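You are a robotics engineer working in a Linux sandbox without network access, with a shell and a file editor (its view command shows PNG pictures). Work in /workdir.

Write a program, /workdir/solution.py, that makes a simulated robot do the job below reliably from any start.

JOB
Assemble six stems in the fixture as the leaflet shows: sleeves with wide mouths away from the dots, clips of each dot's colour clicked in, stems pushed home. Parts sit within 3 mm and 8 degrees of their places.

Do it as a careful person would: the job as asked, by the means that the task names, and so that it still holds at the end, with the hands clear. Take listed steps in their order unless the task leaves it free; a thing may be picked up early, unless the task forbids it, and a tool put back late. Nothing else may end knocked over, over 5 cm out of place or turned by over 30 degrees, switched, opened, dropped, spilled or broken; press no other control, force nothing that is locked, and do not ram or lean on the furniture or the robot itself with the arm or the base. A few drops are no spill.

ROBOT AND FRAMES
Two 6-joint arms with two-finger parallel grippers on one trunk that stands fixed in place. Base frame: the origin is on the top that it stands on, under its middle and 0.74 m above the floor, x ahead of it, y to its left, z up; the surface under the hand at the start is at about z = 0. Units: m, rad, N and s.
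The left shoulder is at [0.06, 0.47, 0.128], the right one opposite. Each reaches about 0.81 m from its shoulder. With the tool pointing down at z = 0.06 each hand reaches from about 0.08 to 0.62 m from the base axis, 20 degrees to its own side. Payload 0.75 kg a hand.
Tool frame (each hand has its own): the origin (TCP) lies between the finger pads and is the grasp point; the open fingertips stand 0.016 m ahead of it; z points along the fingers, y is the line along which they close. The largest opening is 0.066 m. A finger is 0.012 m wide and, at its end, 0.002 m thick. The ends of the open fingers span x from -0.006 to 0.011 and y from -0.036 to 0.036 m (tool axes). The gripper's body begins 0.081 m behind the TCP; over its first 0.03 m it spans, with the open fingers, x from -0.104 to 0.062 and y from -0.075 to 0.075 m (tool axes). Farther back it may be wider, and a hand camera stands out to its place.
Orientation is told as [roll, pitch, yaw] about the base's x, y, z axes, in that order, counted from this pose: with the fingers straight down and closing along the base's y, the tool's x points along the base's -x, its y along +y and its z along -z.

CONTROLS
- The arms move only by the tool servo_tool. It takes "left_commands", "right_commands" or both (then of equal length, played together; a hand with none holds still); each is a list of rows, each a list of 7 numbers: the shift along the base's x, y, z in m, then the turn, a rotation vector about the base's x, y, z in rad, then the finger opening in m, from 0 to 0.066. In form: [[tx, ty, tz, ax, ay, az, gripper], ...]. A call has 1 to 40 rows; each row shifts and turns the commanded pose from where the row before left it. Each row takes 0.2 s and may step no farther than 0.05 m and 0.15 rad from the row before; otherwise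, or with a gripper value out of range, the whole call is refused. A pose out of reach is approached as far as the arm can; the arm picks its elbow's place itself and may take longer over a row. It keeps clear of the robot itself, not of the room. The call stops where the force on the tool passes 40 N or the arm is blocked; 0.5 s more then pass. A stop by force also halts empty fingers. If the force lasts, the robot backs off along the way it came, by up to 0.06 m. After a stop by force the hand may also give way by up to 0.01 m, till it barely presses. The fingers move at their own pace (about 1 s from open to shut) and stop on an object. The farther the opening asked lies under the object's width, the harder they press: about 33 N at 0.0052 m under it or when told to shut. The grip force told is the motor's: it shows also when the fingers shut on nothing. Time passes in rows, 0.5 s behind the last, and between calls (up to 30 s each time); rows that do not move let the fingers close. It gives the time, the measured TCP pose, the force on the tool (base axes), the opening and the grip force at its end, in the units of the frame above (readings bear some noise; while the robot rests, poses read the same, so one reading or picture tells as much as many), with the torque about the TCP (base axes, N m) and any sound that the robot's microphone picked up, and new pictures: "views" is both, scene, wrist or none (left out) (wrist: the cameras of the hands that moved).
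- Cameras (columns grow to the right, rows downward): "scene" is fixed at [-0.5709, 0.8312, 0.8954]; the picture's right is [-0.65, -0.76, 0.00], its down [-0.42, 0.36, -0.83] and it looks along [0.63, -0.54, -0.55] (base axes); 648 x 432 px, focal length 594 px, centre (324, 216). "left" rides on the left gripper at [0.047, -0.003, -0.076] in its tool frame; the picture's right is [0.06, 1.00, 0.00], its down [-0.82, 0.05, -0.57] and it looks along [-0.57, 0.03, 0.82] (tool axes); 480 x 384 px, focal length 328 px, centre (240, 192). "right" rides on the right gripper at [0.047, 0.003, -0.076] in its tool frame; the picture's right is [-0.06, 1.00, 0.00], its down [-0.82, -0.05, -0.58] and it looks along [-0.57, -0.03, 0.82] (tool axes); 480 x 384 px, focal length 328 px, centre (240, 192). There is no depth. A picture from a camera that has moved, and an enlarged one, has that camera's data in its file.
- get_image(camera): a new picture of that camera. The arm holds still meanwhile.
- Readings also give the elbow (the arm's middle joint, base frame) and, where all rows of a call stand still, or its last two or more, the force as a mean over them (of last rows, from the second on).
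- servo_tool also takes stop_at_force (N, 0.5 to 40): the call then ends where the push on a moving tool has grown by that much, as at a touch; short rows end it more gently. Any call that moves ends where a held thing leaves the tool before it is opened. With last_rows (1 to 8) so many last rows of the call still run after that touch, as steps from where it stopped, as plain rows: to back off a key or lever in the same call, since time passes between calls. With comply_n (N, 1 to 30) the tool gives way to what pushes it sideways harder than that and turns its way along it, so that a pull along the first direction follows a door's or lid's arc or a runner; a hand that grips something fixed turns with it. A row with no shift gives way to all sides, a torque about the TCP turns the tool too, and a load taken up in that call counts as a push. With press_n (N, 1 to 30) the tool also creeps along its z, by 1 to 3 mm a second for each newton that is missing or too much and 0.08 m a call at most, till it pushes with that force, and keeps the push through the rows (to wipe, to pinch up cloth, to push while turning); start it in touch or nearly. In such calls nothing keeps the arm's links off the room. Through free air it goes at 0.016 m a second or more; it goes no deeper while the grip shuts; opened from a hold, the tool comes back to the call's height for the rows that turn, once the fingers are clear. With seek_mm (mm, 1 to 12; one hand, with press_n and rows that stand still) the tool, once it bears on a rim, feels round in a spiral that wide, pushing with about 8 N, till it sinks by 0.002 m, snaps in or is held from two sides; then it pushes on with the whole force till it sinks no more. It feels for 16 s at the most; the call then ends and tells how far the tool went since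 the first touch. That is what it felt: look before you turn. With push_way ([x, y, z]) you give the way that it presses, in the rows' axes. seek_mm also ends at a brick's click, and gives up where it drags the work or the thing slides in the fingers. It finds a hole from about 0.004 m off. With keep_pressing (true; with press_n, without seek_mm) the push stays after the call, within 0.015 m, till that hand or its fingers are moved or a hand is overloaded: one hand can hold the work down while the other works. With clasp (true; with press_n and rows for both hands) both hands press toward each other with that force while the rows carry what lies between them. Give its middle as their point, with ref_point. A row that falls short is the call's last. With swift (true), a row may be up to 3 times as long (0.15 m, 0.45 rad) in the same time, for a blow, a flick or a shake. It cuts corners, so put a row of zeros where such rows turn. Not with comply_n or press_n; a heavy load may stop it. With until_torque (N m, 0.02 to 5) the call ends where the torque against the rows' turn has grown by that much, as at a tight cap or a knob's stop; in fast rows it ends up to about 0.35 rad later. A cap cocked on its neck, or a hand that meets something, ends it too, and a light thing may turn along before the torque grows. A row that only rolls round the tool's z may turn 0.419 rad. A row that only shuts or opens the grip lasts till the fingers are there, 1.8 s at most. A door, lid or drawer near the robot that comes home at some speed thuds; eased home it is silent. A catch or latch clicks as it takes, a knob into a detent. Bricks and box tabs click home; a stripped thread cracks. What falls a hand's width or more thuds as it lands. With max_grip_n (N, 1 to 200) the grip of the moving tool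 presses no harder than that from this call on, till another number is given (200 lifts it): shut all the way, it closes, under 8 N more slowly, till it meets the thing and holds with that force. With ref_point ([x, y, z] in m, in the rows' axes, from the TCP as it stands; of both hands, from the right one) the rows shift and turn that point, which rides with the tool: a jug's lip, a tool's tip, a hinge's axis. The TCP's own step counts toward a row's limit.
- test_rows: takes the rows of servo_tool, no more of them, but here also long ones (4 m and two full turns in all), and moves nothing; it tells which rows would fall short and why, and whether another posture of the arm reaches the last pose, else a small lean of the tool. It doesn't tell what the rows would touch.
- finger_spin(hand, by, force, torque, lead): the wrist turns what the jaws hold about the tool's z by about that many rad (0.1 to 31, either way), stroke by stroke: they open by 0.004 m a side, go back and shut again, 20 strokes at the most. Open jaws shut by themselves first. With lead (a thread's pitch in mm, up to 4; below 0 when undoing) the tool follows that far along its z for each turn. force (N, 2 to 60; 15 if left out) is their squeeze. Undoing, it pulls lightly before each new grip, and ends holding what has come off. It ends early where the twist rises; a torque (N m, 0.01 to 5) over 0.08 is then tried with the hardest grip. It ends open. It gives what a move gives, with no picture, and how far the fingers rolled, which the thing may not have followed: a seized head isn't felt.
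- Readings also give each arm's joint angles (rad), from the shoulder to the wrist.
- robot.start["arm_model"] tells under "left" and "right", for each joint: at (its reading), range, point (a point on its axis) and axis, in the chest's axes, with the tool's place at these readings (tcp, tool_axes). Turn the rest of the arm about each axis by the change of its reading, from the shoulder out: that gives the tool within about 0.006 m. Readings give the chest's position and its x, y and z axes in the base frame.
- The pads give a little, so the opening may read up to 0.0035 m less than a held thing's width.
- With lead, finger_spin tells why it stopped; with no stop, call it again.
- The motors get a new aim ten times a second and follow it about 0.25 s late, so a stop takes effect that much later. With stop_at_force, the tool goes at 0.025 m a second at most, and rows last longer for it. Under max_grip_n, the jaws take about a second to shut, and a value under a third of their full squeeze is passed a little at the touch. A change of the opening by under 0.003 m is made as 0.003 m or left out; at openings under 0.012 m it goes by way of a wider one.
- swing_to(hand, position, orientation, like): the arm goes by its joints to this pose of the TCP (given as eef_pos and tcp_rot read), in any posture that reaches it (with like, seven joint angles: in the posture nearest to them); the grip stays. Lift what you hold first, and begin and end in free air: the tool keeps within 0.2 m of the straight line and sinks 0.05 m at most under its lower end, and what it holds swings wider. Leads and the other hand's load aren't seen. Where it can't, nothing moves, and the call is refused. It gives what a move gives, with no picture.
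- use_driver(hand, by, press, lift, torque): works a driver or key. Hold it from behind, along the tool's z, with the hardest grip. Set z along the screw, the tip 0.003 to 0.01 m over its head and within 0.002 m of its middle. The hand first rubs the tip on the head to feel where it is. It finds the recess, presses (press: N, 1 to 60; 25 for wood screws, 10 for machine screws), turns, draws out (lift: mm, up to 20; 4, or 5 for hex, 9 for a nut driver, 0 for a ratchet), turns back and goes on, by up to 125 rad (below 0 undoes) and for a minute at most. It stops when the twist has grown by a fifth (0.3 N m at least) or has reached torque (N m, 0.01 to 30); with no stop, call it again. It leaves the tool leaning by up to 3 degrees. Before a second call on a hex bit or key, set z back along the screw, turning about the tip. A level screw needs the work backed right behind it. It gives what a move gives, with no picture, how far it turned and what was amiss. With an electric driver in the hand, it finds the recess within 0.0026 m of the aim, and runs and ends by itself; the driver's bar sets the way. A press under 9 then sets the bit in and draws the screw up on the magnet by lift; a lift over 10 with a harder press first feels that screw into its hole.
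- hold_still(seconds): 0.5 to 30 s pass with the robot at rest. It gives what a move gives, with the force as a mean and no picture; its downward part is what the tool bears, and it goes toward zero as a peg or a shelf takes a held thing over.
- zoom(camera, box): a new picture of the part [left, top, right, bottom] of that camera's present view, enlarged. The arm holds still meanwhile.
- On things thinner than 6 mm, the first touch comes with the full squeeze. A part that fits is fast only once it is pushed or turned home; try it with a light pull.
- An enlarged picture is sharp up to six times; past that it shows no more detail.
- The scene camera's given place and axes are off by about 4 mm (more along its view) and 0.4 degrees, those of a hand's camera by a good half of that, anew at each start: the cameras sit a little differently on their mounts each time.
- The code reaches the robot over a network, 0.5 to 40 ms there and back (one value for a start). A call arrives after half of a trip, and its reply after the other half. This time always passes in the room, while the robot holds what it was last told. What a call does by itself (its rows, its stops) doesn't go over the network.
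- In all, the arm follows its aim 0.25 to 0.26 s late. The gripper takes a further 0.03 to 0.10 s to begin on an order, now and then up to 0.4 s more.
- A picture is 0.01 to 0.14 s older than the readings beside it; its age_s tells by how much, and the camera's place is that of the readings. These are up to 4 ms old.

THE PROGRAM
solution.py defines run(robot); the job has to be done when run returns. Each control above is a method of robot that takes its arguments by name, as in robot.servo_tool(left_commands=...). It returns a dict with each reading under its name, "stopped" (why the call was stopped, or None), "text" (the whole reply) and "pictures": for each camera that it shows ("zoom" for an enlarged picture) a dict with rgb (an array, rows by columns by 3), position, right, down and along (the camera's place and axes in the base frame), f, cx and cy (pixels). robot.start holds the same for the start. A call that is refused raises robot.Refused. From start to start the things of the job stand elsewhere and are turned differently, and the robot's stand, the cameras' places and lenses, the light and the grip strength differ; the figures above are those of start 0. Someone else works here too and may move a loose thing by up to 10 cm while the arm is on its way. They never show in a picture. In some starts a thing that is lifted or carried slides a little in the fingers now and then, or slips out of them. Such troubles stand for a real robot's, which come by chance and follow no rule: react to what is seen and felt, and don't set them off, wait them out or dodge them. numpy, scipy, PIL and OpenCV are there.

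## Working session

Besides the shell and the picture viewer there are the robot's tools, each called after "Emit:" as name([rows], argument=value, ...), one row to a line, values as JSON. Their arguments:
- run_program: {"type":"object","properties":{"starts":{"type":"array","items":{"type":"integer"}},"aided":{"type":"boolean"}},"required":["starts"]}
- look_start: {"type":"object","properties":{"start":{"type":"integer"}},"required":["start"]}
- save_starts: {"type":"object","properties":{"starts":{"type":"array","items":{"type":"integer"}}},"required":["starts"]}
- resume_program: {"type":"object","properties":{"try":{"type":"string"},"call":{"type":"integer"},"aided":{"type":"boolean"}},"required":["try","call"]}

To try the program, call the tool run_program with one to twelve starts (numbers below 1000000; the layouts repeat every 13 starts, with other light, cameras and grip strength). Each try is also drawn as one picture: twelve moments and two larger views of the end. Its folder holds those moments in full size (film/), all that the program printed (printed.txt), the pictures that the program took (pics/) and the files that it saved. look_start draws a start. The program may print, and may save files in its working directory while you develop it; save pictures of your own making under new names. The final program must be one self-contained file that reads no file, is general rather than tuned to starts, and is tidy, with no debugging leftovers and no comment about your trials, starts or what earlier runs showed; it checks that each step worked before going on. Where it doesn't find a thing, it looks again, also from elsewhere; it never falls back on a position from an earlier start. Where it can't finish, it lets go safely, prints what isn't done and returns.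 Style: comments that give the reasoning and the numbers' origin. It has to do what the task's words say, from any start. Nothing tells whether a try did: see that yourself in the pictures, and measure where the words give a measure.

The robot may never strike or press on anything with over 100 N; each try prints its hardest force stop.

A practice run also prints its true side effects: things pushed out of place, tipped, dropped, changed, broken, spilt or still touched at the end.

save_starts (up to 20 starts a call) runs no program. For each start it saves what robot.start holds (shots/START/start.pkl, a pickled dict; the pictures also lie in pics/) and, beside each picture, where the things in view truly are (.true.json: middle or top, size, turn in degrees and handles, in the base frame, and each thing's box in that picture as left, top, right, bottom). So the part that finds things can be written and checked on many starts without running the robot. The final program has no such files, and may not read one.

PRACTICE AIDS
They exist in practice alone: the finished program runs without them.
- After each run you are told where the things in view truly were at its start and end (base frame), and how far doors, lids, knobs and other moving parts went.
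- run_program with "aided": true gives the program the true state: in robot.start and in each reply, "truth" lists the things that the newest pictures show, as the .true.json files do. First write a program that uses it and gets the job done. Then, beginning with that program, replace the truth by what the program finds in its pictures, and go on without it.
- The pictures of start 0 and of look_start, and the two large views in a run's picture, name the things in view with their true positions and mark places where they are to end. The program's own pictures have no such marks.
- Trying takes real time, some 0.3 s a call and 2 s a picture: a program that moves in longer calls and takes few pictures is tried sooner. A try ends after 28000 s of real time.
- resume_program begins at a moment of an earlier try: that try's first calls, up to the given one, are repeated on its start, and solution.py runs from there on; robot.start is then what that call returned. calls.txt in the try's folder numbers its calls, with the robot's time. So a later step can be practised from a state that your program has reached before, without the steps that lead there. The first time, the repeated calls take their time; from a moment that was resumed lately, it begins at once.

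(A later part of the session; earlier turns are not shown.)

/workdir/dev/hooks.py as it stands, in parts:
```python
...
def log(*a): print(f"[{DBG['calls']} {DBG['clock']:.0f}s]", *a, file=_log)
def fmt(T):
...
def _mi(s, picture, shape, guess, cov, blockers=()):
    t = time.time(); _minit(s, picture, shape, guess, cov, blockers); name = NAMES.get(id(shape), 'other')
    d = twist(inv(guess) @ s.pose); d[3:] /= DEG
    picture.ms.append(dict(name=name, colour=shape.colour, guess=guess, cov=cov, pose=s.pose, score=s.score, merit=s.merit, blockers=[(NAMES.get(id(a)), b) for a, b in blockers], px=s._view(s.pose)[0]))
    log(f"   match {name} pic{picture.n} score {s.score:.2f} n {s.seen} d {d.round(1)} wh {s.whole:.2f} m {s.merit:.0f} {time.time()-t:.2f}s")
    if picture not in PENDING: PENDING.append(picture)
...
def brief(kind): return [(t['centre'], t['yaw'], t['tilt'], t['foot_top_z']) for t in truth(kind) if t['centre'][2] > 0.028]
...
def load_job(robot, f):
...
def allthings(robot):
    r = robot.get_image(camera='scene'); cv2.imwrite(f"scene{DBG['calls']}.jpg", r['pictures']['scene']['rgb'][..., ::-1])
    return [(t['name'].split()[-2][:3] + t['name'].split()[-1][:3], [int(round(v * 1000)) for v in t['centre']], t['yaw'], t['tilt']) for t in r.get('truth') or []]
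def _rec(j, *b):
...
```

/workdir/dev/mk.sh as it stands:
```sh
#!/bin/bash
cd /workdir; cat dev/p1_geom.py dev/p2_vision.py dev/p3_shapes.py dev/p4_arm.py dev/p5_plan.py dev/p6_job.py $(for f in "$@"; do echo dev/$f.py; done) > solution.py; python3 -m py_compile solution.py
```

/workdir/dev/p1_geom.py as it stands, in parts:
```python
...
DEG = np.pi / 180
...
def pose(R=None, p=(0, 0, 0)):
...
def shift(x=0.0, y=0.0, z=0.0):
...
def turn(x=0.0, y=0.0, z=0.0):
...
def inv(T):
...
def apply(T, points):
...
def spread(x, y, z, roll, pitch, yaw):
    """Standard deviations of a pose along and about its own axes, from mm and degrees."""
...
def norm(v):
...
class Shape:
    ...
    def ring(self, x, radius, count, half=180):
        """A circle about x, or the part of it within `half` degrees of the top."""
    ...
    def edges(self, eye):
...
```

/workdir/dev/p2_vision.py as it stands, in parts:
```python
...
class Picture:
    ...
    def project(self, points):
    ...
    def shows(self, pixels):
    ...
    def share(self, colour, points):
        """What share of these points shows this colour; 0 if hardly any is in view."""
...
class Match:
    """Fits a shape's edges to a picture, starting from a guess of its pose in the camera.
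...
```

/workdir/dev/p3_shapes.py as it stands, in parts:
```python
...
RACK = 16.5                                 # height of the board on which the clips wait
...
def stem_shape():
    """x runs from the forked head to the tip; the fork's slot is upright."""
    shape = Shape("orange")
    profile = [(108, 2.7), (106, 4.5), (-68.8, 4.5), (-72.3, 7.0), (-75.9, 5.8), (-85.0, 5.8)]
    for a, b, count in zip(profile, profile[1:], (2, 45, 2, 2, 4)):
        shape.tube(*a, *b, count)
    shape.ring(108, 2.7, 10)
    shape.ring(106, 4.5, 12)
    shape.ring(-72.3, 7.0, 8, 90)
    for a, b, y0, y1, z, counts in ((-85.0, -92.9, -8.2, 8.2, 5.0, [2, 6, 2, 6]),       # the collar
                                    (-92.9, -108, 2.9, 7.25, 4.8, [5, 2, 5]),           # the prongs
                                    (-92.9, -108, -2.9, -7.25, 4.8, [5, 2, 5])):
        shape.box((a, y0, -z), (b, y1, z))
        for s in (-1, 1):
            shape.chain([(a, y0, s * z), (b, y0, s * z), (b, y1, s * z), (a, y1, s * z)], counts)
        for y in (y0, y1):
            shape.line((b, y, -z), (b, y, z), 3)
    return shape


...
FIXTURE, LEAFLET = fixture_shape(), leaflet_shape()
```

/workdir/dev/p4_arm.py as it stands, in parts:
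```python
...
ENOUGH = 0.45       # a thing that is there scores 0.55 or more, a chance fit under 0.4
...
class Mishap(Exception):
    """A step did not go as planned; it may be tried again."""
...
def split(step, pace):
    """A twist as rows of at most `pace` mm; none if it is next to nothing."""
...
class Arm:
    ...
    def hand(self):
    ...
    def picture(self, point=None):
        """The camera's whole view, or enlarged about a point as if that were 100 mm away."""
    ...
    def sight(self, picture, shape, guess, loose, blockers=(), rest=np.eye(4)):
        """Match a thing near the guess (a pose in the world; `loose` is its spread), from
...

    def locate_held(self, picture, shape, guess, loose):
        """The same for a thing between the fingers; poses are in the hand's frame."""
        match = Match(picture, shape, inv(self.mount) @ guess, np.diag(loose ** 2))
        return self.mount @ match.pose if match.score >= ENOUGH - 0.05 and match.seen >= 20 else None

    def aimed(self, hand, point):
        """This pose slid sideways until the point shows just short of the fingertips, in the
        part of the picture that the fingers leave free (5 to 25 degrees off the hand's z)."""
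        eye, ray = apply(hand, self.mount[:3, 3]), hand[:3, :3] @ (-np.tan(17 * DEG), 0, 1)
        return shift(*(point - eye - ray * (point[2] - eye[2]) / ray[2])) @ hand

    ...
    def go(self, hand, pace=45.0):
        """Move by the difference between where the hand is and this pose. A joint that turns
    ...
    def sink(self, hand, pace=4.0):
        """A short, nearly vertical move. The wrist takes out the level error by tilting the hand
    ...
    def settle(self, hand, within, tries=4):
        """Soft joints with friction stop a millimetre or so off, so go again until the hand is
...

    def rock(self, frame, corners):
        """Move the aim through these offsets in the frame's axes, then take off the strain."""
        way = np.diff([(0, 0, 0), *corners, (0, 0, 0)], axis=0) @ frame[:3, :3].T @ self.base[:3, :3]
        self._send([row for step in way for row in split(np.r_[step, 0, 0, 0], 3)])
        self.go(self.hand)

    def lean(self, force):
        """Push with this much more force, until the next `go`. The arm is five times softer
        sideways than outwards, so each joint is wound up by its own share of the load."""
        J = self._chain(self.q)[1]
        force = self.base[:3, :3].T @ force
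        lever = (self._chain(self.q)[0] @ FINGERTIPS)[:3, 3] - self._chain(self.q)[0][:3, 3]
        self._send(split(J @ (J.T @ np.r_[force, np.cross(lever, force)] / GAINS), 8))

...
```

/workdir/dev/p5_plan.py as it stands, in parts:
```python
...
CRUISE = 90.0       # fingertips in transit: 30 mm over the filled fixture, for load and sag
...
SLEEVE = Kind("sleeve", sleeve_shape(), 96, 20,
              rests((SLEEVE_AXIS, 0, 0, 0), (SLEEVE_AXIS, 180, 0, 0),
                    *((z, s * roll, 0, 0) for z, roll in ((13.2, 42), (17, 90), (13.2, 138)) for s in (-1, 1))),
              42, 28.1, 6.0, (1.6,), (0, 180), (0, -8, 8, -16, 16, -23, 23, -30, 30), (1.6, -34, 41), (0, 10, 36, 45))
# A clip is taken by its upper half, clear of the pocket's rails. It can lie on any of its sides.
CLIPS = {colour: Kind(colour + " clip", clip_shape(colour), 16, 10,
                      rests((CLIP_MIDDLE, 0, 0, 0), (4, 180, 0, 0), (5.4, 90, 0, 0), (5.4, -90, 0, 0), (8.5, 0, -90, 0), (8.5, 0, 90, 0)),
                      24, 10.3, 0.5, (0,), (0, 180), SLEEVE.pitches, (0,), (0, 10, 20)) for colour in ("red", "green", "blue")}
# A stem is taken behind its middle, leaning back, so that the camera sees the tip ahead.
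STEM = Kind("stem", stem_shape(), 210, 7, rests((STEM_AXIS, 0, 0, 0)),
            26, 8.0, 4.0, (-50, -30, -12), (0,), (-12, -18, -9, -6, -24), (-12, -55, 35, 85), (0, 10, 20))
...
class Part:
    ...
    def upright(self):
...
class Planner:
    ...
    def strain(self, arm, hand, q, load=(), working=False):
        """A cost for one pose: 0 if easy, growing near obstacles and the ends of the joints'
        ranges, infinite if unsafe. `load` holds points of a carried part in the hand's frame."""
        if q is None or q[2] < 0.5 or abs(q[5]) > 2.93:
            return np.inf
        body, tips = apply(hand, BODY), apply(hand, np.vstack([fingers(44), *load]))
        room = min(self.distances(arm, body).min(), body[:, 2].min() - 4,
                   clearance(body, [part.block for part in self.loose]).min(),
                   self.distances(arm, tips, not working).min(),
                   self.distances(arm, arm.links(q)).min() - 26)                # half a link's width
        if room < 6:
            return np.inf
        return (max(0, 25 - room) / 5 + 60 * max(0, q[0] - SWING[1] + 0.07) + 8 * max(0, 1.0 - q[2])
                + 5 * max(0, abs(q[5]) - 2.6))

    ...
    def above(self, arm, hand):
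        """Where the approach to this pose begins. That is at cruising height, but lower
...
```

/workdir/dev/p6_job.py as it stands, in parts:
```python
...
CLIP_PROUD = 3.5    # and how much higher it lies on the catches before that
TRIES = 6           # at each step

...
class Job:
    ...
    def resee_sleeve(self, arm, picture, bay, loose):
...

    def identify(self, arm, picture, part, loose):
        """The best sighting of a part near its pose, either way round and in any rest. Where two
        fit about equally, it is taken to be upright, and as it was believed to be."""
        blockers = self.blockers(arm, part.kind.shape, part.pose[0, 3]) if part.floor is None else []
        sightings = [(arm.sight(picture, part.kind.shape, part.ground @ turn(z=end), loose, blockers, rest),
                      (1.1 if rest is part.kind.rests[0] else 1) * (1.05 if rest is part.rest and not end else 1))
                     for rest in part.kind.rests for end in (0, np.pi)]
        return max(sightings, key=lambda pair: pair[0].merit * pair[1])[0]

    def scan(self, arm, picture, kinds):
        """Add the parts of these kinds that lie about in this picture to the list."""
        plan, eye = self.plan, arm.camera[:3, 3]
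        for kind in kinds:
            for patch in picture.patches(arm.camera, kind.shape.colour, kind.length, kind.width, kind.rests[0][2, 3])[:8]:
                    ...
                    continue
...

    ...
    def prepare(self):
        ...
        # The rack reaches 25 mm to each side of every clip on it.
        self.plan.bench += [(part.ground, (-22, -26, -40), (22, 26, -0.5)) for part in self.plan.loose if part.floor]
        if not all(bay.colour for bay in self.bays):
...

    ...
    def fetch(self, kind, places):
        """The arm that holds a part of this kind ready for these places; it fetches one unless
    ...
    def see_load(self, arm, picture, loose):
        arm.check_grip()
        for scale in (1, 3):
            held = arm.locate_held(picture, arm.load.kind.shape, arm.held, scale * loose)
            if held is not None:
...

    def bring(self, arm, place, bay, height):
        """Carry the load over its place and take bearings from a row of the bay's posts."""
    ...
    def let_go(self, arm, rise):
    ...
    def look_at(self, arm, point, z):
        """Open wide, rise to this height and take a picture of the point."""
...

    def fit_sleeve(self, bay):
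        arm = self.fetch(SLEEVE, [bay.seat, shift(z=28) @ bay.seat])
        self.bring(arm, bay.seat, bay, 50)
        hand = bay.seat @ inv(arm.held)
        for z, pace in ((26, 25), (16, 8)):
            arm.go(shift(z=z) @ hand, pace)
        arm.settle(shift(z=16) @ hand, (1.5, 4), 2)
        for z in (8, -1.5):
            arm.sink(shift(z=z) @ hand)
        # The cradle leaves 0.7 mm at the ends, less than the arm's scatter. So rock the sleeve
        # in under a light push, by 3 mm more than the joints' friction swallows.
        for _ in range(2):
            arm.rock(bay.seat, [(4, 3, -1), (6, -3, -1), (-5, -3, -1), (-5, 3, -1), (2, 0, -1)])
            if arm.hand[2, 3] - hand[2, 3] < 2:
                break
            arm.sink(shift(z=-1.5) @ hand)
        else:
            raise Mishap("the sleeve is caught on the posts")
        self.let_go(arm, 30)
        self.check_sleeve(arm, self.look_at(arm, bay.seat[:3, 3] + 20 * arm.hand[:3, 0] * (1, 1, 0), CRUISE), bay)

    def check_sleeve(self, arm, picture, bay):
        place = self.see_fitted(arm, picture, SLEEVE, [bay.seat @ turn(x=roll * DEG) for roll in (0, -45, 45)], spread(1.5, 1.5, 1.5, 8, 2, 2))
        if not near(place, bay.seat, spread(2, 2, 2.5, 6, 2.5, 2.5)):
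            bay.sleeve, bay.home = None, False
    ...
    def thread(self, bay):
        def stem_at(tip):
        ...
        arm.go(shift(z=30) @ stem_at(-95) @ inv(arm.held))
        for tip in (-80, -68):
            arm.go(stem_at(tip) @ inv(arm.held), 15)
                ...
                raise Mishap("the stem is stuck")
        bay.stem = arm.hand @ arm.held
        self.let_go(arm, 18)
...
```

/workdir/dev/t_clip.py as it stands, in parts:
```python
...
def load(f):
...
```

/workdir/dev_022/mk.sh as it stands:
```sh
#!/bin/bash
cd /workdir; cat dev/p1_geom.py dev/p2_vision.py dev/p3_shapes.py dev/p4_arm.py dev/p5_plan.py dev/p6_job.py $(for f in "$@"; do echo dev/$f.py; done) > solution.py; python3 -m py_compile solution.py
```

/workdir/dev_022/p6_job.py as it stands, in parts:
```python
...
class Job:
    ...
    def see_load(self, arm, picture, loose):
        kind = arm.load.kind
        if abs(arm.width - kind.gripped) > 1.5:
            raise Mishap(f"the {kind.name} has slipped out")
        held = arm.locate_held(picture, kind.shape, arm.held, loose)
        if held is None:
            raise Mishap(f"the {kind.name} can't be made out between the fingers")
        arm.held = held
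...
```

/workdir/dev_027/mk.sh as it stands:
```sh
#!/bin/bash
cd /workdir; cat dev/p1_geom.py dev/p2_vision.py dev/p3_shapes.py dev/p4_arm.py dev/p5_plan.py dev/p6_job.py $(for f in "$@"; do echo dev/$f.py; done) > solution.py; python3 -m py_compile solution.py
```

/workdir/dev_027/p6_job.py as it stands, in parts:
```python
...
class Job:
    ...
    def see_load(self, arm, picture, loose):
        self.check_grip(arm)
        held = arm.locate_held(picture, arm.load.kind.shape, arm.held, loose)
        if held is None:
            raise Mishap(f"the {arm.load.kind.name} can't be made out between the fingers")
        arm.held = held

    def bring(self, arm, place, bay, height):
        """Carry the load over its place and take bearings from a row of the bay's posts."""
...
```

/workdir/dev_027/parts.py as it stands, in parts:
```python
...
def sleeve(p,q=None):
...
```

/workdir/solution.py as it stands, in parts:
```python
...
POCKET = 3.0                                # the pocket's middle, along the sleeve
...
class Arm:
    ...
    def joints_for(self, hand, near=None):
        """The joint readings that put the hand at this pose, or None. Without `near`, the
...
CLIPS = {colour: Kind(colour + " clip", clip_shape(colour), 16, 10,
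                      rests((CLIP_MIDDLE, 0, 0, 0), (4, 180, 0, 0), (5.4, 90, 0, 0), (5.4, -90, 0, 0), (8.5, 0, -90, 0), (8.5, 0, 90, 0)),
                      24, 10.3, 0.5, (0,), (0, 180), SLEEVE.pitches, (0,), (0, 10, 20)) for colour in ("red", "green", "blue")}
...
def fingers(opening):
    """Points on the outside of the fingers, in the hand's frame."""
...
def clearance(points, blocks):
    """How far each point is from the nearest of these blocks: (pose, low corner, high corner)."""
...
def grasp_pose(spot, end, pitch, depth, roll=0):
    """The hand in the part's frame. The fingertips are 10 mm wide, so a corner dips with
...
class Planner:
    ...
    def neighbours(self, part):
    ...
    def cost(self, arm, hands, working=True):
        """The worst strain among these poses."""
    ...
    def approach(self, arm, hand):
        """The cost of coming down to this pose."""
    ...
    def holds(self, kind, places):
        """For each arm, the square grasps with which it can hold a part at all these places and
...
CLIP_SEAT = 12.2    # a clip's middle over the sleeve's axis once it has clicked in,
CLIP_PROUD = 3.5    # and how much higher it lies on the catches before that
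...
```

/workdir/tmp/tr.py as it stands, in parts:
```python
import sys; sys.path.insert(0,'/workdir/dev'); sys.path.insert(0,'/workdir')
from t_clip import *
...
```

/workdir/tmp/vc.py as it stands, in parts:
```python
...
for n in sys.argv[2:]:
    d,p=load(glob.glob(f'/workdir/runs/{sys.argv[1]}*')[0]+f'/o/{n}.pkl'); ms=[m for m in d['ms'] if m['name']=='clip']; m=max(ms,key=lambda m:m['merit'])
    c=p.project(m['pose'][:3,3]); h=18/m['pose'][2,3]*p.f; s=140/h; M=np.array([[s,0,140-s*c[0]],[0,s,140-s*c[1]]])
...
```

View /workdir/tmp/a.png

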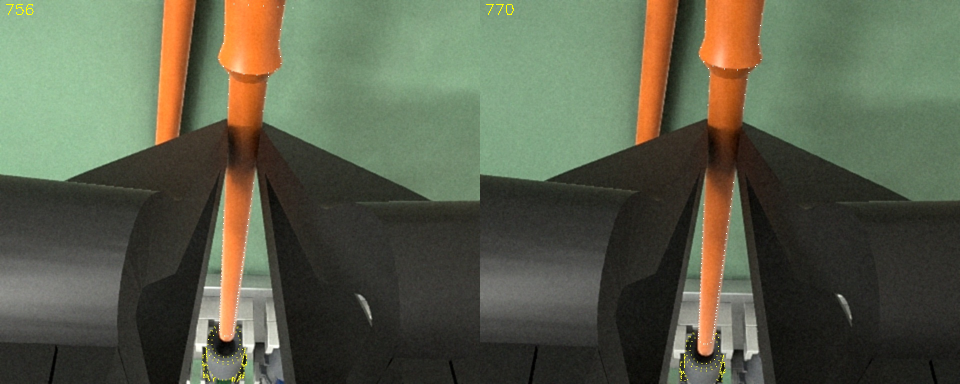

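```bash
cd /workdir; cat > tmp/z.py <<'E'
import sys; sys.path.insert(0,'/workdir/dev'); sys.path.insert(0,'/workdir')
from t_clip import *
L=[]
for n in sys.argv[2:]:
    d,p=load(glob.glob(f'/workdir/runs/{sys.argv[1]}*')[0]+f'/o/{n}.pkl'); ms=d['ms']
    c=p.project(apply(ms[0]['pose'],(108,0,0))); s=5; M=np.array([[s,0,150-s*c[0]],[0,s,150-s*c[1]]])
    a=cv2.warpAffine(cv2.convertScaleAbs(p.rgb,alpha=1.8),M,(300,400),flags=cv2.INTER_CUBIC); b=a.copy()
    for m in ms:
        sh=dict(stem=STEM.shape,sleeve=SLEEVE.shape,fix=FIXTURE)[m['name']]; e=sh.edges(inv(m['pose'])[:3,3])
        for u in p.project(apply(m['pose'],e[:,:3]))@M[:,:2].T+M[:,2]: cv2.circle(b,tuple(u.astype(int).tolist()),1,(255,255,255) if m['name']=='stem' else (255,255,0))
    L.append(np.vstack([a,b]))
cv2.imwrite('/workdir/tmp/a.png',np.hstack(L)[...,::-1])
E
python3 tmp/z.py 030_start5 707 756 770 858; grep "pic756\|pic770\|pic707\|pic858" runs/030_start5/log.txt
```

```text
[707 984s]    match stem pic707 score 0.79 n 117 d [ 0.  -0.4 -0.3 -0.3 -0.3 -0.5] wh 0.60 m 72 0.08s
[707 984s]    match sleeve pic707 score 0.71 n 187 d [ 0.   0.9  0.9 -0.4 -0.  -0.2] wh 0.79 m 92 0.10s
[756 1037s]    match stem pic756 score 0.79 n 111 d [-1.9 -0.4  0.7 -0.1  1.5 -0.1] wh 0.57 m 67 0.09s
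[756 1037s]    match sleeve pic756 score 0.74 n 188 d [ 0.1  0.5  0.7 -0.1 -0.   0.1] wh 0.79 m 102 0.09s
[770 1052s]    match stem pic770 score 0.83 n 106 d [-1.  -0.   0.5 -0.1  1.   0.2] wh 0.54 m 73 0.07s
[770 1052s]    match sleeve pic770 score 0.75 n 122 d [-0.1  0.4  0.6  0.3 -0.3 -0.1] wh 0.50 m 68 0.08s
[858 1147s]    match stem pic858 score 0.78 n 116 d [-0.8 -0.4  0.8 -0.  -0.  -0.3] wh 0.59 m 70 0.07s
[858 1147s]    match sleeve pic858 score 0.63 n 185 d [ 0.1  1.3  0.6 -0.2  0.1  0.2] wh 0.78 m 72 0.08s
```

View /workdir/tmp/a.png

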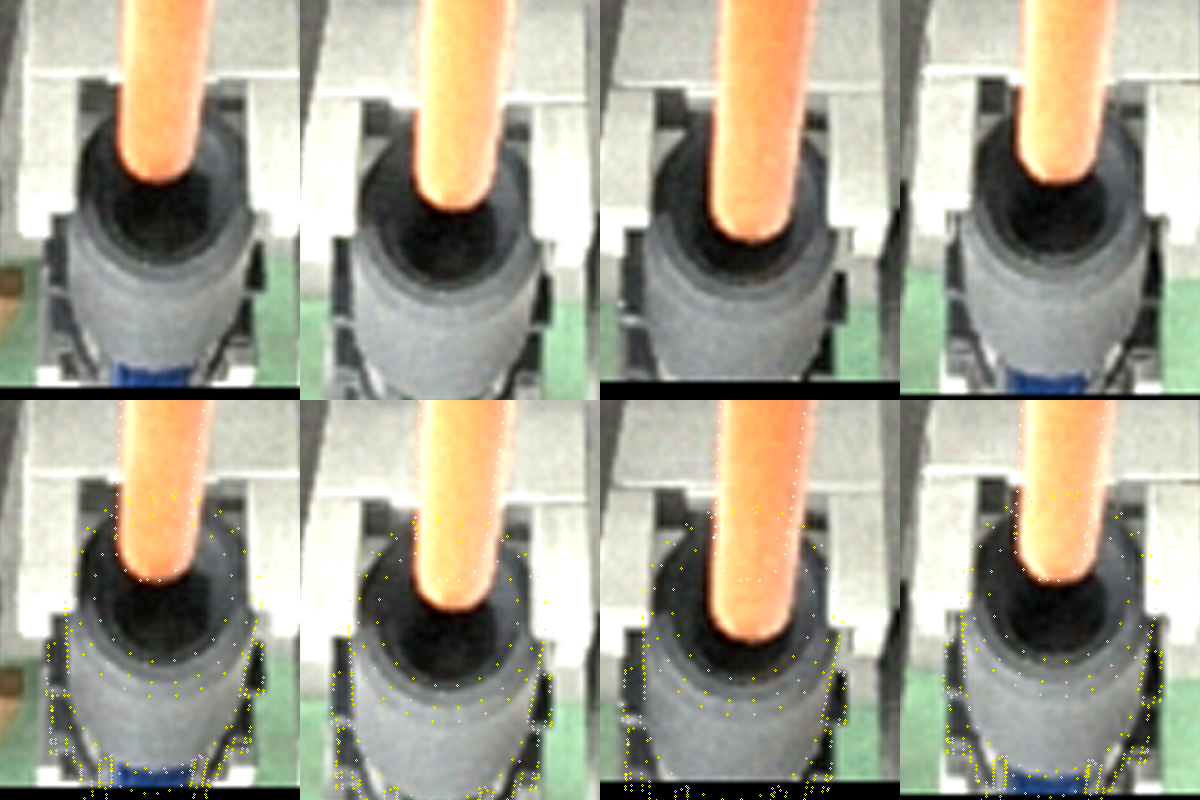

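```bash
cd /workdir; python3 - <<'E'
p='dev/p3_shapes.py'; s=open(p).read()
s=s.replace('''    shape.ring(108, 2.7, 10)
    shape.ring(106, 4.5, 12)
    shape.ring(-72.3, 7.0, 8, 90)
''','''    # The long sides say nothing about where the stem ends, so the few edges across it count more.
    shape.ring(108, 2.7, 30)
    shape.ring(106, 4.5, 50)
    shape.ring(-72.3, 7.0, 16, 90)
''')
open(p,'w').write(s)
p='dev/p4_arm.py'; s=open(p).read()
old=s[s.index("    def locate_held("):s.index("    def aimed(")]
new='''    def locate_held(self, picture, shape, guess, loose):
        """The same for a thing between the fingers; poses are in the hand's frame. It pivots
        about the pads, and if that fits clearly better it may have slid three times as far."""
        lever = np.eye(6)
        lever[:3, 3:] = np.cross(inv(guess)[:3, 3] * (1, 0, 0), np.eye(3)).T
        tight, wide = (Match(picture, shape, inv(self.mount) @ guess, lever @ np.diag((scale * loose) ** 2) @ lever.T) for scale in (1, 3))
        match = wide if wide.merit > 1.1 * tight.merit else tight
        return self.mount @ match.pose if match.score >= ENOUGH - 0.05 and match.seen >= 20 else None

'''
s=s.replace(old,new)
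open(p,'w').write(s)
p='dev/p6_job.py'; s=open(p).read()
old=s[s.index("        for scale in (1, 3):\n            held = arm.locate_held"):s.index("    def bring(")]
new='''        held = arm.locate_held(picture, arm.load.kind.shape, arm.held, loose)
        if held is None:
            raise Mishap(f"the {arm.load.kind.name} can't be made out between the fingers")
        arm.held = held

'''
s=s.replace(old,new)
open(p,'w').write(s)
E
cat > dev/t_tip.py <<'E'
import sys; sys.path.insert(0,'/workdir/dev'); sys.path.insert(0,'/workdir')
from t_clip import *
np.set_printoptions(suppress=True,precision=1,linewidth=200)
def one(f):
    d=pickle.load(open(f,'rb')); ms=d['ms']
    if [m['name'] for m in ms if m['name']!='stem'] not in (['sleeve'],['fix','sleeve']) or ms[0]['name']!='stem' or not d['arm']: return
    d,p=load(f); a=Arm.__new__(Arm); a.mount=d['arm']['mount']; held=a.mount@ms[0]['pose']; rng=np.random.default_rng(1); out=[]
    spot=shift(inv(held)[0,3])
    for pitch in (0,-2,2,-5,5,-10,10):
        g=held@spot@shift(rng.normal()*1.5,0,rng.normal())@turn(y=pitch*DEG)@inv(spot)
        r=a.locate_held(p,STEM.shape,g,spread(2,0.7,2,3,4,1.5) if len(ms)==3 else spread(1,0.5,0.7,1,1.5,0.7))
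        out.append(np.nan if r is None else apply(d['arm']['hand']@r,(108,0,0))[2]-apply(d['arm']['hand']@held,(108,0,0))[2])
    return f[14:],len(ms),np.array(out)
if __name__=='__main__':
    fs=[f for r in sys.argv[1:] for f in sorted(glob.glob(f'/workdir/runs/{r}*/o/*.pkl'))]
    with Pool(2) as P:
        for r in P.map(one,fs):
            if r: print(*r)
E
dev/mk.sh; time python3 dev/t_tip.py 030_start5
```

```text
030_start5/o/140.pkl 3 [-1.2 -1.3 -1.3  0.8  0.6 -2.5  0.4]
030_start5/o/144.pkl 2 [-3.8 -4.  -3.9  7.4 -3.9 -4.  -4. ]
030_start5/o/703.pkl 3 [ 0.  -0.1 -0.  -1.  -0.  -3.7  1.7]
030_start5/o/707.pkl 2 [ 0.1 -0.7 -0.4  0.  -5.5 -5.2  0. ]
030_start5/o/752.pkl 3 [ 0.1  0.   0.1  0.9  0.1 -0.5  0.1]
030_start5/o/756.pkl 2 [  0.3   2.7   0.1   3.8  -1.7   7.6 -14. ]
030_start5/o/766.pkl 3 [ 4.7  4.6  4.7  5.4  5.3 -0.5  4.7]
030_start5/o/770.pkl 2 [  7.1   6.7   0.8   7.1 -10.7   7.   -6.1]
030_start5/o/803.pkl 3 [ 0.8  0.7  0.8  0.9  0.8 -6.4  2.2]
030_start5/o/807.pkl 2 [ 0.4 -0.6  0.4  0.4  0.4  0.   0.3]
030_start5/o/854.pkl 3 [ 0.  -0.2  0.  -0.2  1.3 -6.6  1.6]
030_start5/o/858.pkl 2 [ 0.5 -0.6 -0.3  8.5  0.8 -0.1  0.8]
030_start5/o/904.pkl 3 [-0.4 -0.7 -0.6 -0.5 -0.5 -0.7  0.5]
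030_start5/o/908.pkl 2 [-0.3 -0.7 -0.4 -0.4  0.5 -0.5  5.5]
030_start5/o/980.pkl 3 [ 0.2  0.2  0.2 -0.3  0.2 -1.8 -0.3]
030_start5/o/984.pkl 2 [-0.1 -0.1 -0.1 -0.1 -0.1 23.3 -0.2]
real	0m18.065s
user	0m35.293s
sys	0m0.187s
```

```bash
cd /workdir; python3 - <<'E'
p='dev/p4_arm.py'; s=open(p).read()
s=s.replace('''    def aimed(self''','''    def follow_tip(self, picture):
        """A stem may have tipped in the fingers, which shows at its far end alone. So raise its
        model about the pads until the top of the tip leaves the stem's colour."""
        pads = shift(inv(self.held)[0, 3])
        for pitch in np.arange(20, -20, -0.2) * DEG:
            held = self.held @ pads @ turn(y=pitch) @ inv(pads)
            if not picture.share("orange", apply(inv(self.mount) @ held, [(106.5, y, 4.3) for y in (-2, 0, 2)])):
                return held
        return self.held

    def aimed(self''')
open(p,'w').write(s)
p='dev/p6_job.py'; s=open(p).read()
s=s.replace('''        held = arm.locate_held(picture, arm.load.kind.shape, arm.held, loose)
''','''        kind = arm.load.kind
        held = arm.locate_held(picture, kind.shape, arm.follow_tip(picture) if kind is STEM else arm.held, loose)
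''').replace('''f"the {arm.load.kind.name} can't be made out between''','''f"the {kind.name} can't be made out between''')
open(p,'w').write(s)
p='dev/t_tip.py'; s=open(p).read()
s=s.replace("r=a.locate_held(p,STEM.shape,g,","a.held=g; g=a.follow_tip(p); r=a.locate_held(p,STEM.shape,g,")
open(p,'w').write(s)
E
dev/mk.sh; time python3 dev/t_tip.py 030_start5
```

```text
030_start5/o/140.pkl 3 [-1.2  0.  -1.3  0.8 -1.   0.7  0.8]
030_start5/o/144.pkl 2 [-4.  -4.  -4.  -4.  -4.  -4.  -3.3]
030_start5/o/703.pkl 3 [ 0.  -0.1 -0.   0.9  0.   0.   1.3]
030_start5/o/707.pkl 2 [-0.4 -0.7  0.1  0.1 -0.5 -0.4  0. ]
030_start5/o/752.pkl 3 [0.1 0.  0.1 0.1 0.1 0.1 0. ]
030_start5/o/756.pkl 2 [3.7 2.7 0.1 3.7 3.6 3.6 3.8]
030_start5/o/766.pkl 3 [ 4.7  4.7  4.7  4.7 -0.   4.7  4.7]
030_start5/o/770.pkl 2 [-6.2 -2.6 -2.1  7.1 -6.2 -1.3  7.2]
030_start5/o/803.pkl 3 [2.1 0.7 0.8 1.  0.8 0.8 2.1]
030_start5/o/807.pkl 2 [ 0.3  0.1 -2.2  0.4 -2.4 -6.4  0.3]
030_start5/o/854.pkl 3 [1.4 0.1 0.  1.4 1.4 0.1 1.4]
030_start5/o/858.pkl 2 [  0.8 -10.8   5.    0.9   0.8   0.8   0.8]
030_start5/o/904.pkl 3 [ 0.3  0.2 -0.6  0.4 -0.4  0.3  0.4]
030_start5/o/908.pkl 2 [ -0.5   0.5   0.5 -11.5  -0.5   0.5  -4.9]
030_start5/o/980.pkl 3 [-0.4 -0.6 -0.5 -0.7 -0.3 -0.3  0.2]
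030_start5/o/984.pkl 2 [-0.1 -0.3 -0.1 -0.1 -0.1 -0.1 -0.2]
real	0m18.469s
user	0m35.990s
sys	0m0.119s
```

```bash
cd /workdir; cat > tmp/d.py <<'E'
import sys; sys.path.insert(0,'/workdir/dev'); sys.path.insert(0,'/workdir')
from t_clip import *
np.set_printoptions(suppress=True,precision=1,linewidth=200)
for n in (858,908,770):
    d,p=load(f'/workdir/runs/030_start5/o/{n}.pkl'); a=Arm.__new__(Arm); a.mount=d['arm']['mount']; held=a.mount@d['ms'][0]['pose']; rng=np.random.default_rng(1)
    spot=shift(inv(held)[0,3]); tz=lambda r: round(apply(d['arm']['hand']@r,(108,0,0))[2]-apply(d['arm']['hand']@held,(108,0,0))[2],1)
    e=STEM.shape.edges(inv(d['ms'][0]['pose'])[:3,3]); px=p.project(apply(d['ms'][0]['pose'],e[:,:3])); v=p.shows(px); print(n,'visible',v.sum(),'tip',(v&(e[:,0]>105.9)).sum(),'flare',(v&(e[:,0]<-68)).sum())
    for pitch in (0,-2,2,-5):
        g=held@spot@shift(rng.normal()*1.5,0,rng.normal())@turn(y=pitch*DEG)@inv(spot); a.held=g; g=a.follow_tip(p)
        lever=np.eye(6); lever[:3,3:]=np.cross(inv(g)[:3,3]*(1,0,0),np.eye(3)).T
        ms=[Match(p,STEM.shape,inv(a.mount)@g,lever@np.diag((s*spread(1,0.5,0.7,1,1.5,0.7))**2)@lever.T) for s in (1,3)]
        print(' ',pitch,tz(g),[(tz(a.mount@m.pose),round(m.merit),m.seen,round(float(m.score),2)) for m in ms])
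E
python3 tmp/d.py
```

```text
858 visible 146 tip 32 flare 38
  0 -17.1 [(np.float64(-11.0), 72, 144, 0.72), (np.float64(0.8), 91, 145, 0.8)]
  -2 -17.1 [(np.float64(-10.8), 72, 145, 0.71), (np.float64(-4.1), 78, 145, 0.74)]
  2 -17.5 [(np.float64(-14.8), 68, 144, 0.71), (np.float64(5.0), 77, 146, 0.74)]
  -5 -16.6 [(np.float64(-9.5), 73, 144, 0.72), (np.float64(0.9), 91, 145, 0.8)]
908 visible 148 tip 32 flare 39
  0 -18.5 [(np.float64(-10.0), 68, 146, 0.7), (np.float64(-0.5), 89, 149, 0.78)]
  -2 -18.5 [(np.float64(-10.8), 73, 146, 0.71), (np.float64(0.5), 89, 147, 0.79)]
  2 -18.4 [(np.float64(-10.7), 67, 146, 0.7), (np.float64(0.5), 91, 146, 0.8)]
  -5 -17.5 [(np.float64(-11.5), 72, 146, 0.72), (np.float64(1.1), 74, 145, 0.72)]
770 visible 136 tip 31 flare 30
  0 -6.7 [(np.float64(-6.2), 75, 137, 0.75), (np.float64(4.2), 77, 137, 0.75)]
  -2 -6.7 [(np.float64(-2.6), 75, 136, 0.75), (np.float64(3.6), 75, 137, 0.75)]
  2 -7.1 [(np.float64(-2.1), 75, 135, 0.76), (np.float64(-5.4), 80, 138, 0.76)]
  -5 -6.3 [(np.float64(7.1), 90, 137, 0.84), (np.float64(4.5), 77, 136, 0.76)]
```

```bash
cd /workdir; python3 - <<'E'
p='dev/p4_arm.py'; s=open(p).read()
old=s[s.index("    def follow_tip("):s.index("    def aimed(")]
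new='''    def follow_tip(self, picture):
        """A stem may have tipped in the fingers, which shows at its far end alone. So raise its
        model about the pads until the top of the tip leaves the stem's colour, which at this
        grazing angle pales to that of wood."""
        pads = shift(inv(self.held)[0, 3])
        for pitch in np.arange(15, -20, -0.2) * DEG:
            held = self.held @ pads @ turn(y=pitch) @ inv(pads)
            top = apply(inv(self.mount) @ held, [(106.5, y, 4.3) for y in (-2, 0, 2)])
            if picture.share("orange", top) + picture.share("wood", top) == 0:
                return held
        return self.held

'''
s=s.replace(old,new)
open(p,'w').write(s)
E
dev/mk.sh; python3 tmp/d.py | sed 's/np.float64//g'; python3 dev/t_tip.py 030_start5
```

```text
858 visible 146 tip 32 flare 38
  0 1.4 [((0.5), 87, 147, 0.78), ((0.9), 92, 145, 0.8)]
  -2 1.9 [((-0.6), 83, 146, 0.76), ((0.8), 90, 145, 0.8)]
  2 1.6 [((0.3), 85, 146, 0.77), ((0.8), 91, 145, 0.8)]
  -5 2.2 [((-0.2), 87, 147, 0.77), ((0.9), 92, 145, 0.8)]
908 visible 148 tip 32 flare 39
  0 1.4 [((-0.3), 89, 149, 0.78), ((0.5), 93, 147, 0.8)]
  -2 1.4 [((-0.7), 88, 148, 0.78), ((-0.6), 91, 148, 0.79)]
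  2 1.0 [((-0.5), 88, 149, 0.78), ((0.5), 93, 147, 0.8)]
  -5 1.7 [((-0.2), 87, 149, 0.77), ((-0.5), 89, 149, 0.78)]
770 visible 136 tip 31 flare 30
  0 8.3 [((7.0), 94, 137, 0.83), ((7.2), 96, 136, 0.84)]
  -2 8.3 [((6.7), 87, 138, 0.8), ((6.4), 79, 138, 0.76)]
  2 8.0 [((6.9), 93, 137, 0.83), ((6.5), 81, 138, 0.77)]
  -5 8.6 [((7.1), 93, 136, 0.83), ((7.2), 95, 136, 0.84)]
030_start5/o/140.pkl 3 [-1.2 -1.3  0.3 -1.2 -1.3 -1.2 -1.2]
030_start5/o/144.pkl 2 [-3.8 -4.  -3.9 -3.7 -3.9 -3.8 -3.9]
030_start5/o/703.pkl 3 [ 0.  -0.1 -0.   0.  -0.  -0.   0. ]
030_start5/o/707.pkl 2 [ 0.1  0.   0.1  0.2  0.1 -0.4  0. ]
030_start5/o/752.pkl 3 [0.1 0.  0.  0.1 0.1 0.1 0.1]
030_start5/o/756.pkl 2 [3.7 2.7 3.6 3.7 2.9 3.  3.6]
030_start5/o/766.pkl 3 [4.7 4.6 4.7 5.4 5.3 4.7 4.7]
030_start5/o/770.pkl 2 [7.  6.7 6.9 7.1 7.  7.  6.9]
030_start5/o/803.pkl 3 [0.8 0.7 0.8 0.9 0.8 0.8 0.8]
030_start5/o/807.pkl 2 [ 0.4 -0.6  0.3  0.4  0.3 -0.3  0.3]
030_start5/o/854.pkl 3 [ 0.  -0.  -0.2  0.  -0.2  0.   0. ]
030_start5/o/858.pkl 2 [ 0.5 -0.6  0.3 -0.2  0.4 -0.3 -0.3]
030_start5/o/904.pkl 3 [-0.4 -0.7 -0.5 -0.1 -0.6 -0.8 -0.5]
030_start5/o/908.pkl 2 [-0.3 -0.7 -0.5 -0.2  0.3 -0.4 -0.5]
030_start5/o/980.pkl 3 [0.2 0.2 0.2 0.3 0.2 0.2 0.3]
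030_start5/o/984.pkl 2 [-0.1 -0.1 -0.1 -0.  -0.1 -0.1 -0.1]
```

```bash
cd /workdir; dev/mk.sh hooks; cp solution.py tmp/sol_h.py; cat > tmp/off.py <<'E'
import sys,pickle,os; os.chdir('/workdir/tmp'); sys.path.insert(0,'/workdir/tmp')
from sol_h import *
class Fake:
    class Refused(Exception): pass
def job_at(run,ck):
    import glob; r=glob.glob(f'/workdir/runs/{run}*')[0]; f=Fake(); f.start=pickle.load(open(r+'/start.pkl','rb')); return load_job(f,f'{r}/ck/{ck}.pkl')
E
cat > tmp/d.py <<'E'
from off import *
j=job_at('030_start5','clip5'); P=j.plan; a=j.arms[0]; bay=j.bays[5]; k=CLIPS['red']; pocket=shift(POCKET,0,CLIP_SEAT+CLIP_PROUD)
part=[p for p in P.loose if p.kind is k][0]
for end in (0,180):
  for pitch in (-8,0,4,8,12,16,23,30):
    g=grasp_pose(0,end,pitch,k.depth); qs=[a.joints_for(shift(z=z)@bay.sleeve@pocket@g) for z in (0,20)]
    tips=apply(part.frame@g,fingers(24))
    print(end,pitch,[None if q is None else round(q[2],2) for q in qs],round(P.cost(a,[shift(z=z)@bay.sleeve@pocket@g for z in (0,20)]),1),'| pick',round(P.approach(a,part.frame@g),1),round(clearance(tips,P.neighbours(part)).min(),1))
print([(round(g.cost,1),fmh(g.hand)) for g in P.holds(k,[shift(z=z)@bay.sleeve@pocket for z in (0,20)])[a]])
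E
cd tmp; python3 d.py | sed 's/np.float64//g'
```

```text
0 -8 [None, None] inf | pick inf 3.5
0 0 [None, None] inf | pick inf 3.5
0 4 [(0.34), None] inf | pick 1.6 3.5
0 8 [(0.61), (0.52)] 3.9 | pick 1.9 3.5
0 12 [(0.77), (0.7)] 2.4 | pick 3.8 3.5
0 16 [(0.89), (0.83)] 1.3 | pick 4.8 3.5
0 23 [(1.06), (1.02)] 0.0 | pick inf 3.5
0 30 [(1.2), (1.16)] 0.0 | pick inf 3.5
180 -8 [(0.53), (0.4)] inf | pick 0.0 3.5
180 0 [None, None] inf | pick 0.0 3.5
180 4 [None, None] inf | pick 0.0 3.5
180 8 [None, None] inf | pick 0.0 3.5
180 12 [None, None] inf | pick 0.0 3.5
180 16 [None, None] inf | pick 0.0 3.5
180 23 [None, None] inf | pick 2.2 3.5
180 30 [None, None] inf | pick inf 3.5
[((2.0), '(-0.4,0.0,0.2|0.0,8.0,0.0)'), ((0.4), '(-0.8,0.0,0.9|0.0,16.0,0.0)'), (0.0, '(-1.1,0.0,1.5|0.0,23.0,0.0)'), (0.9, '(-1.4,0.0,2.0|0.0,30.0,0.0)'), ((0.8), '(-0.8,0.0,0.9|0.0,-16.0,180.0)'), ((0.2), '(-1.1,0.0,1.5|0.0,-23.0,180.0)'), (0.9, '(-1.4,0.0,2.0|0.0,-30.0,180.0)')]
```

```bash
cd /workdir; cat runs/030_start5/printed.txt | tail -12 | cut -c1-200; python3 - <<'E'
p='dev/p6_job.py'; s=open(p).read()
old=s[s.index("    def fit_sleeve("):s.index("    def check_sleeve(")]
new='''    def fit_sleeve(self, bay):
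        arm = self.fetch(SLEEVE, [bay.seat, bay.seat @ shift(z=26) @ turn(y=-TILT)])
        self.bring(arm, bay.seat @ turn(y=-TILT), bay, 50)
        self.seat_sleeve(arm, bay.seat)
        self.let_go(arm, 30)
        self.check_sleeve(arm, self.look_at(arm, bay.seat[:3, 3] + 20 * arm.hand[:3, 0] * (1, 1, 0), CRUISE), bay)

    def seat_sleeve(self, arm, seat):
        """The cradle leaves 0.7 mm at the ends, less than the arm's scatter. So the wide end goes
        in first, well clear of its stops, slides up to them, and guides the narrow end down."""
        def hand_at(x, z, tilt):
            return seat @ shift(x, 0, z) @ turn(y=-tilt) @ inv(arm.held)

        for z, pace in ((27, 25), (17, 8)):
            arm.go(hand_at(4, z, TILT), pace)
        arm.settle(hand_at(4, 17, TILT), (1.8, 4), 2)
        arm.sink(hand_at(4, 8, TILT))
        for x, z, tilt in ((-2.5, 8, TILT), (-2, 3.5, TILT / 2), (-1.5, -1.5, 0)):
            arm.go(hand_at(x, z, tilt), 3)
        if arm.hand[2, 3] - hand_at(0, 0, 0)[2, 3] > 2.5:
            raise Mishap("the sleeve is caught on the posts")
        arm.go(arm.hand)

'''
s=s.replace(old,new)
s=s.replace("TRIES = 6 ","TILT = 6 * DEG      # lifts a sleeve's narrow end 10 mm over its wide one, clear of the posts\nTRIES = 6 ")
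old=s[s.index("    def identify("):s.index("    def scan(")]
new='''    def identify(self, arm, picture, part, loose):
        """The best sighting of a part near its pose, any way round and in any rest; on the rack
        it can only be upright. Where two fit about equally, it is taken to be upright, and as it
        was believed to be."""
        blockers = self.blockers(arm, part.kind.shape, part.pose[0, 3]) if part.floor is None else []
        rests = part.kind.rests[:1] if part.floor == RACK else part.kind.rests
        sightings = [(arm.sight(picture, part.kind.shape, part.ground @ turn(z=end * DEG), loose, blockers, rest),
                      (1.1 if rest is rests[0] else 1) * (1.05 if rest is part.rest and not end else 1))
                     for rest in rests for end in range(0, 360, 90 if part.small else 180)]
        return max(sightings, key=lambda pair: pair[0].merit * pair[1])[0]

'''
s=s.replace(old,new)
s=s.replace("(22, 26, -0.5))","(22, 26, -3))")
old=s[s.index("        for tip in (-80, -68):"):s.index("        bay.stem = arm.hand @ arm.held")]
new='''        arm.go(stem_at(-80) @ inv(arm.held), 15)
        for _ in range(3):
            arm.go(stem_at(-68) @ inv(arm.held), 15)
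            picture = arm.picture()
            self.see_load(arm, picture, spread(1, 0.5, 0.7, 1, 1, 0.7))
            self.resee_sleeve(arm, picture, bay, spread(0.5, 0.5, 0.3, 1, 0.3, 0.3))
            if norm(apply(inv(stem_at(-68)) @ arm.hand @ arm.held, (108, 0, 0))[1:]) < 4:
                break
        # Only ever forwards: a joint that turns back makes the hand swerve. The steps are
        # short at the mouth, so that a miss is felt before it pushes hard.
        for tip in np.r_[-60, -53, -46, np.linspace(-38, last, 9)]:
            arm.go(stem_at(tip) @ inv(arm.held), 8)
            lag = -(inv(stem_at(tip)) @ arm.hand @ arm.held)[0, 3]
            if lag > 5 and tip < 50:
                for back in np.arange(tip - lag - 12, -90, -15):
                    arm.go(stem_at(back) @ inv(arm.held), 8)
                raise Mishap("the stem is stuck")
'''
s=s.replace(old,new)
open(p,'w').write(s)
p='dev/p5_plan.py'; s=open(p).read()
s=s.replace("8 * max(0, 1.0 - q[2])","35 * max(0, 1.0 - q[2]) ** 2")
s=s.replace("24, 10.3, 0.5, (0,)","24, 10.3, 2.0, (0,)").replace("# A clip is taken by its upper half, clear of the pocket's rails.","# A clip is taken as low as the pocket's rails allow.")
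open(p,'w').write(s)
p='dev/p4_arm.py'; s=open(p).read()
old=s[s.index("    def rock("):s.index("    def lean(")]
s=s.replace(old,"")
open(p,'w').write(s)
p='dev/hooks.py'; s=open(p).read()
s=s.replace("t['name'].split()[-2][:3] + t['name'].split()[-1][:3]","''.join(w[:3] for w in t['name'].split()[-2:])")
s=s.replace("m {s.merit:.0f}","m {s.merit:.3g}")
open(p,'w').write(s)
E
cat > dev/x12.py <<'E'
def main(robot):
    job = load_job(robot, '/workdir/runs/030_start8/ck/sleeve0.pkl')
    for b, offs in ((0, [(0,0),(2,0),(-2,0),(0,2),(0,-2),(2,2),(-2,-2),(-2,2),(2,-2)]), (5, [(0,0),(2,2),(-2,-2),(-2,2),(2,-2)]), (3, [(0,0),(2,2),(-2,-2),(-2,2),(2,-2)])):
      bay = job.bays[b]
      for dx, dy in offs:
        try:
            arm = job.fetch(SLEEVE, [job.bays[0].seat, job.bays[5].seat, job.bays[5].seat @ shift(z=26) @ turn(y=-TILT)])
            job.bring(arm, bay.seat @ turn(y=-TILT), bay, 50)
            job.seat_sleeve(arm, bay.seat @ shift(dx, dy)); ok = True
        except Mishap: ok = False
        arm.picture(); log('RESULT', b, dx, dy, ok, fmt(arm.hand @ arm.held), f'w{arm.width:.1f}', brief('sleeve'))
        arm.go(shift(z=20) @ arm.hand, 8); arm.go(job.plan.above(arm, arm.hand), 25)
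E
dev/mk.sh hooks x12
```

```text
solution.py:1816: UserWarning: Gimbal lock detected. Setting third angle to zero since it is not possible to uniquely determine all angles.
  if after: after(r, *a, **k)
Bay 5: no green clip can be taken.
Bay 5: no green clip can be taken.
Bay 6: the right arm can't reach.
Bay 6: the right arm can't reach.
Bay 6: the right arm was stopped.
Bay 3: the stem is stuck.
Bay 3: the stem is stuck.
```

Emit:
resume_program(try="030_start8", call=71, aided=true)

```text
start 8: the program ran to its end; ended at 401 s after 245 calls; force stops 0; side effects: sb sleeve2 is still touched; picture: runs/031_start8/film.png
truly, at the start (base frame, m): large grey sleeve middle [0.124, -0.053, 0.013], turned -92.0 degrees; thick orange stem middle [0.063, 0.258, 0.006], turned 161.0 degrees; large grey sleeve middle [0.513, -0.408, 0.013], turned 169.0 degrees; thick orange stem middle [0.483, 0.341, 0.006], turned 94.0 degrees; large grey sleeve middle [0.233, -0.137, 0.013], turned 1.0 degrees; thick orange stem middle [0.258, 0.307, 0.006], turned 86.0 degrees; large grey sleeve middle [0.412, -0.297, 0.013], turned -10.0 degrees; thick orange stem middle [0.352, 0.381, 0.006], turned -80.0 degrees; large grey sleeve middle [0.365, -0.173, 0.013], turned 132.0 degrees; thick orange stem middle [0.242, 0.121, 0.006], turned -167.0 degrees; large grey sleeve middle [-0.014, -0.213, 0.013], turned -111.0 degrees; thick orange stem middle [0.421, 0.288, 0.006], turned -90.0 degrees; clip board middle [0.211, -0.293, 0.008], turned -87.0 degrees; cordless inspection lamp middle [0.051, 0.739, 0.238], turned -145.0 degrees
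truly, at the end (base frame, m): large grey sleeve middle [0.124, -0.053, 0.013], turned -92.0 degrees; thick orange stem middle [0.063, 0.258, 0.006], turned 161.0 degrees; large grey sleeve middle [0.513, -0.408, 0.013], turned 169.0 degrees; thick orange stem middle [0.483, 0.341, 0.006], turned 94.0 degrees; large grey sleeve middle [0.339, -0.029, 0.101], turned -90.0 degrees; thick orange stem middle [0.258, 0.307, 0.006], turned 86.0 degrees; large grey sleeve middle [0.412, -0.297, 0.013], turned -10.0 degrees; thick orange stem middle [0.352, 0.381, 0.006], turned -80.0 degrees; large grey sleeve middle [0.365, -0.173, 0.013], turned 132.0 degrees; thick orange stem middle [0.242, 0.121, 0.006], turned -167.0 degrees; large grey sleeve middle [-0.014, -0.213, 0.013], turned -111.0 degrees; thick orange stem middle [0.421, 0.288, 0.006], turned -90.0 degrees; red clip middle [0.206, -0.198, 0.02], turned -87.0 degrees; leaflet middle [0.585, -0.013, 0.133], turned -88.0 degrees; clip board middle [0.211, -0.293, 0.008], turned -87.0 degrees; cordless inspection lamp middle [0.051, 0.739, 0.238], turned -145.0 degrees
```

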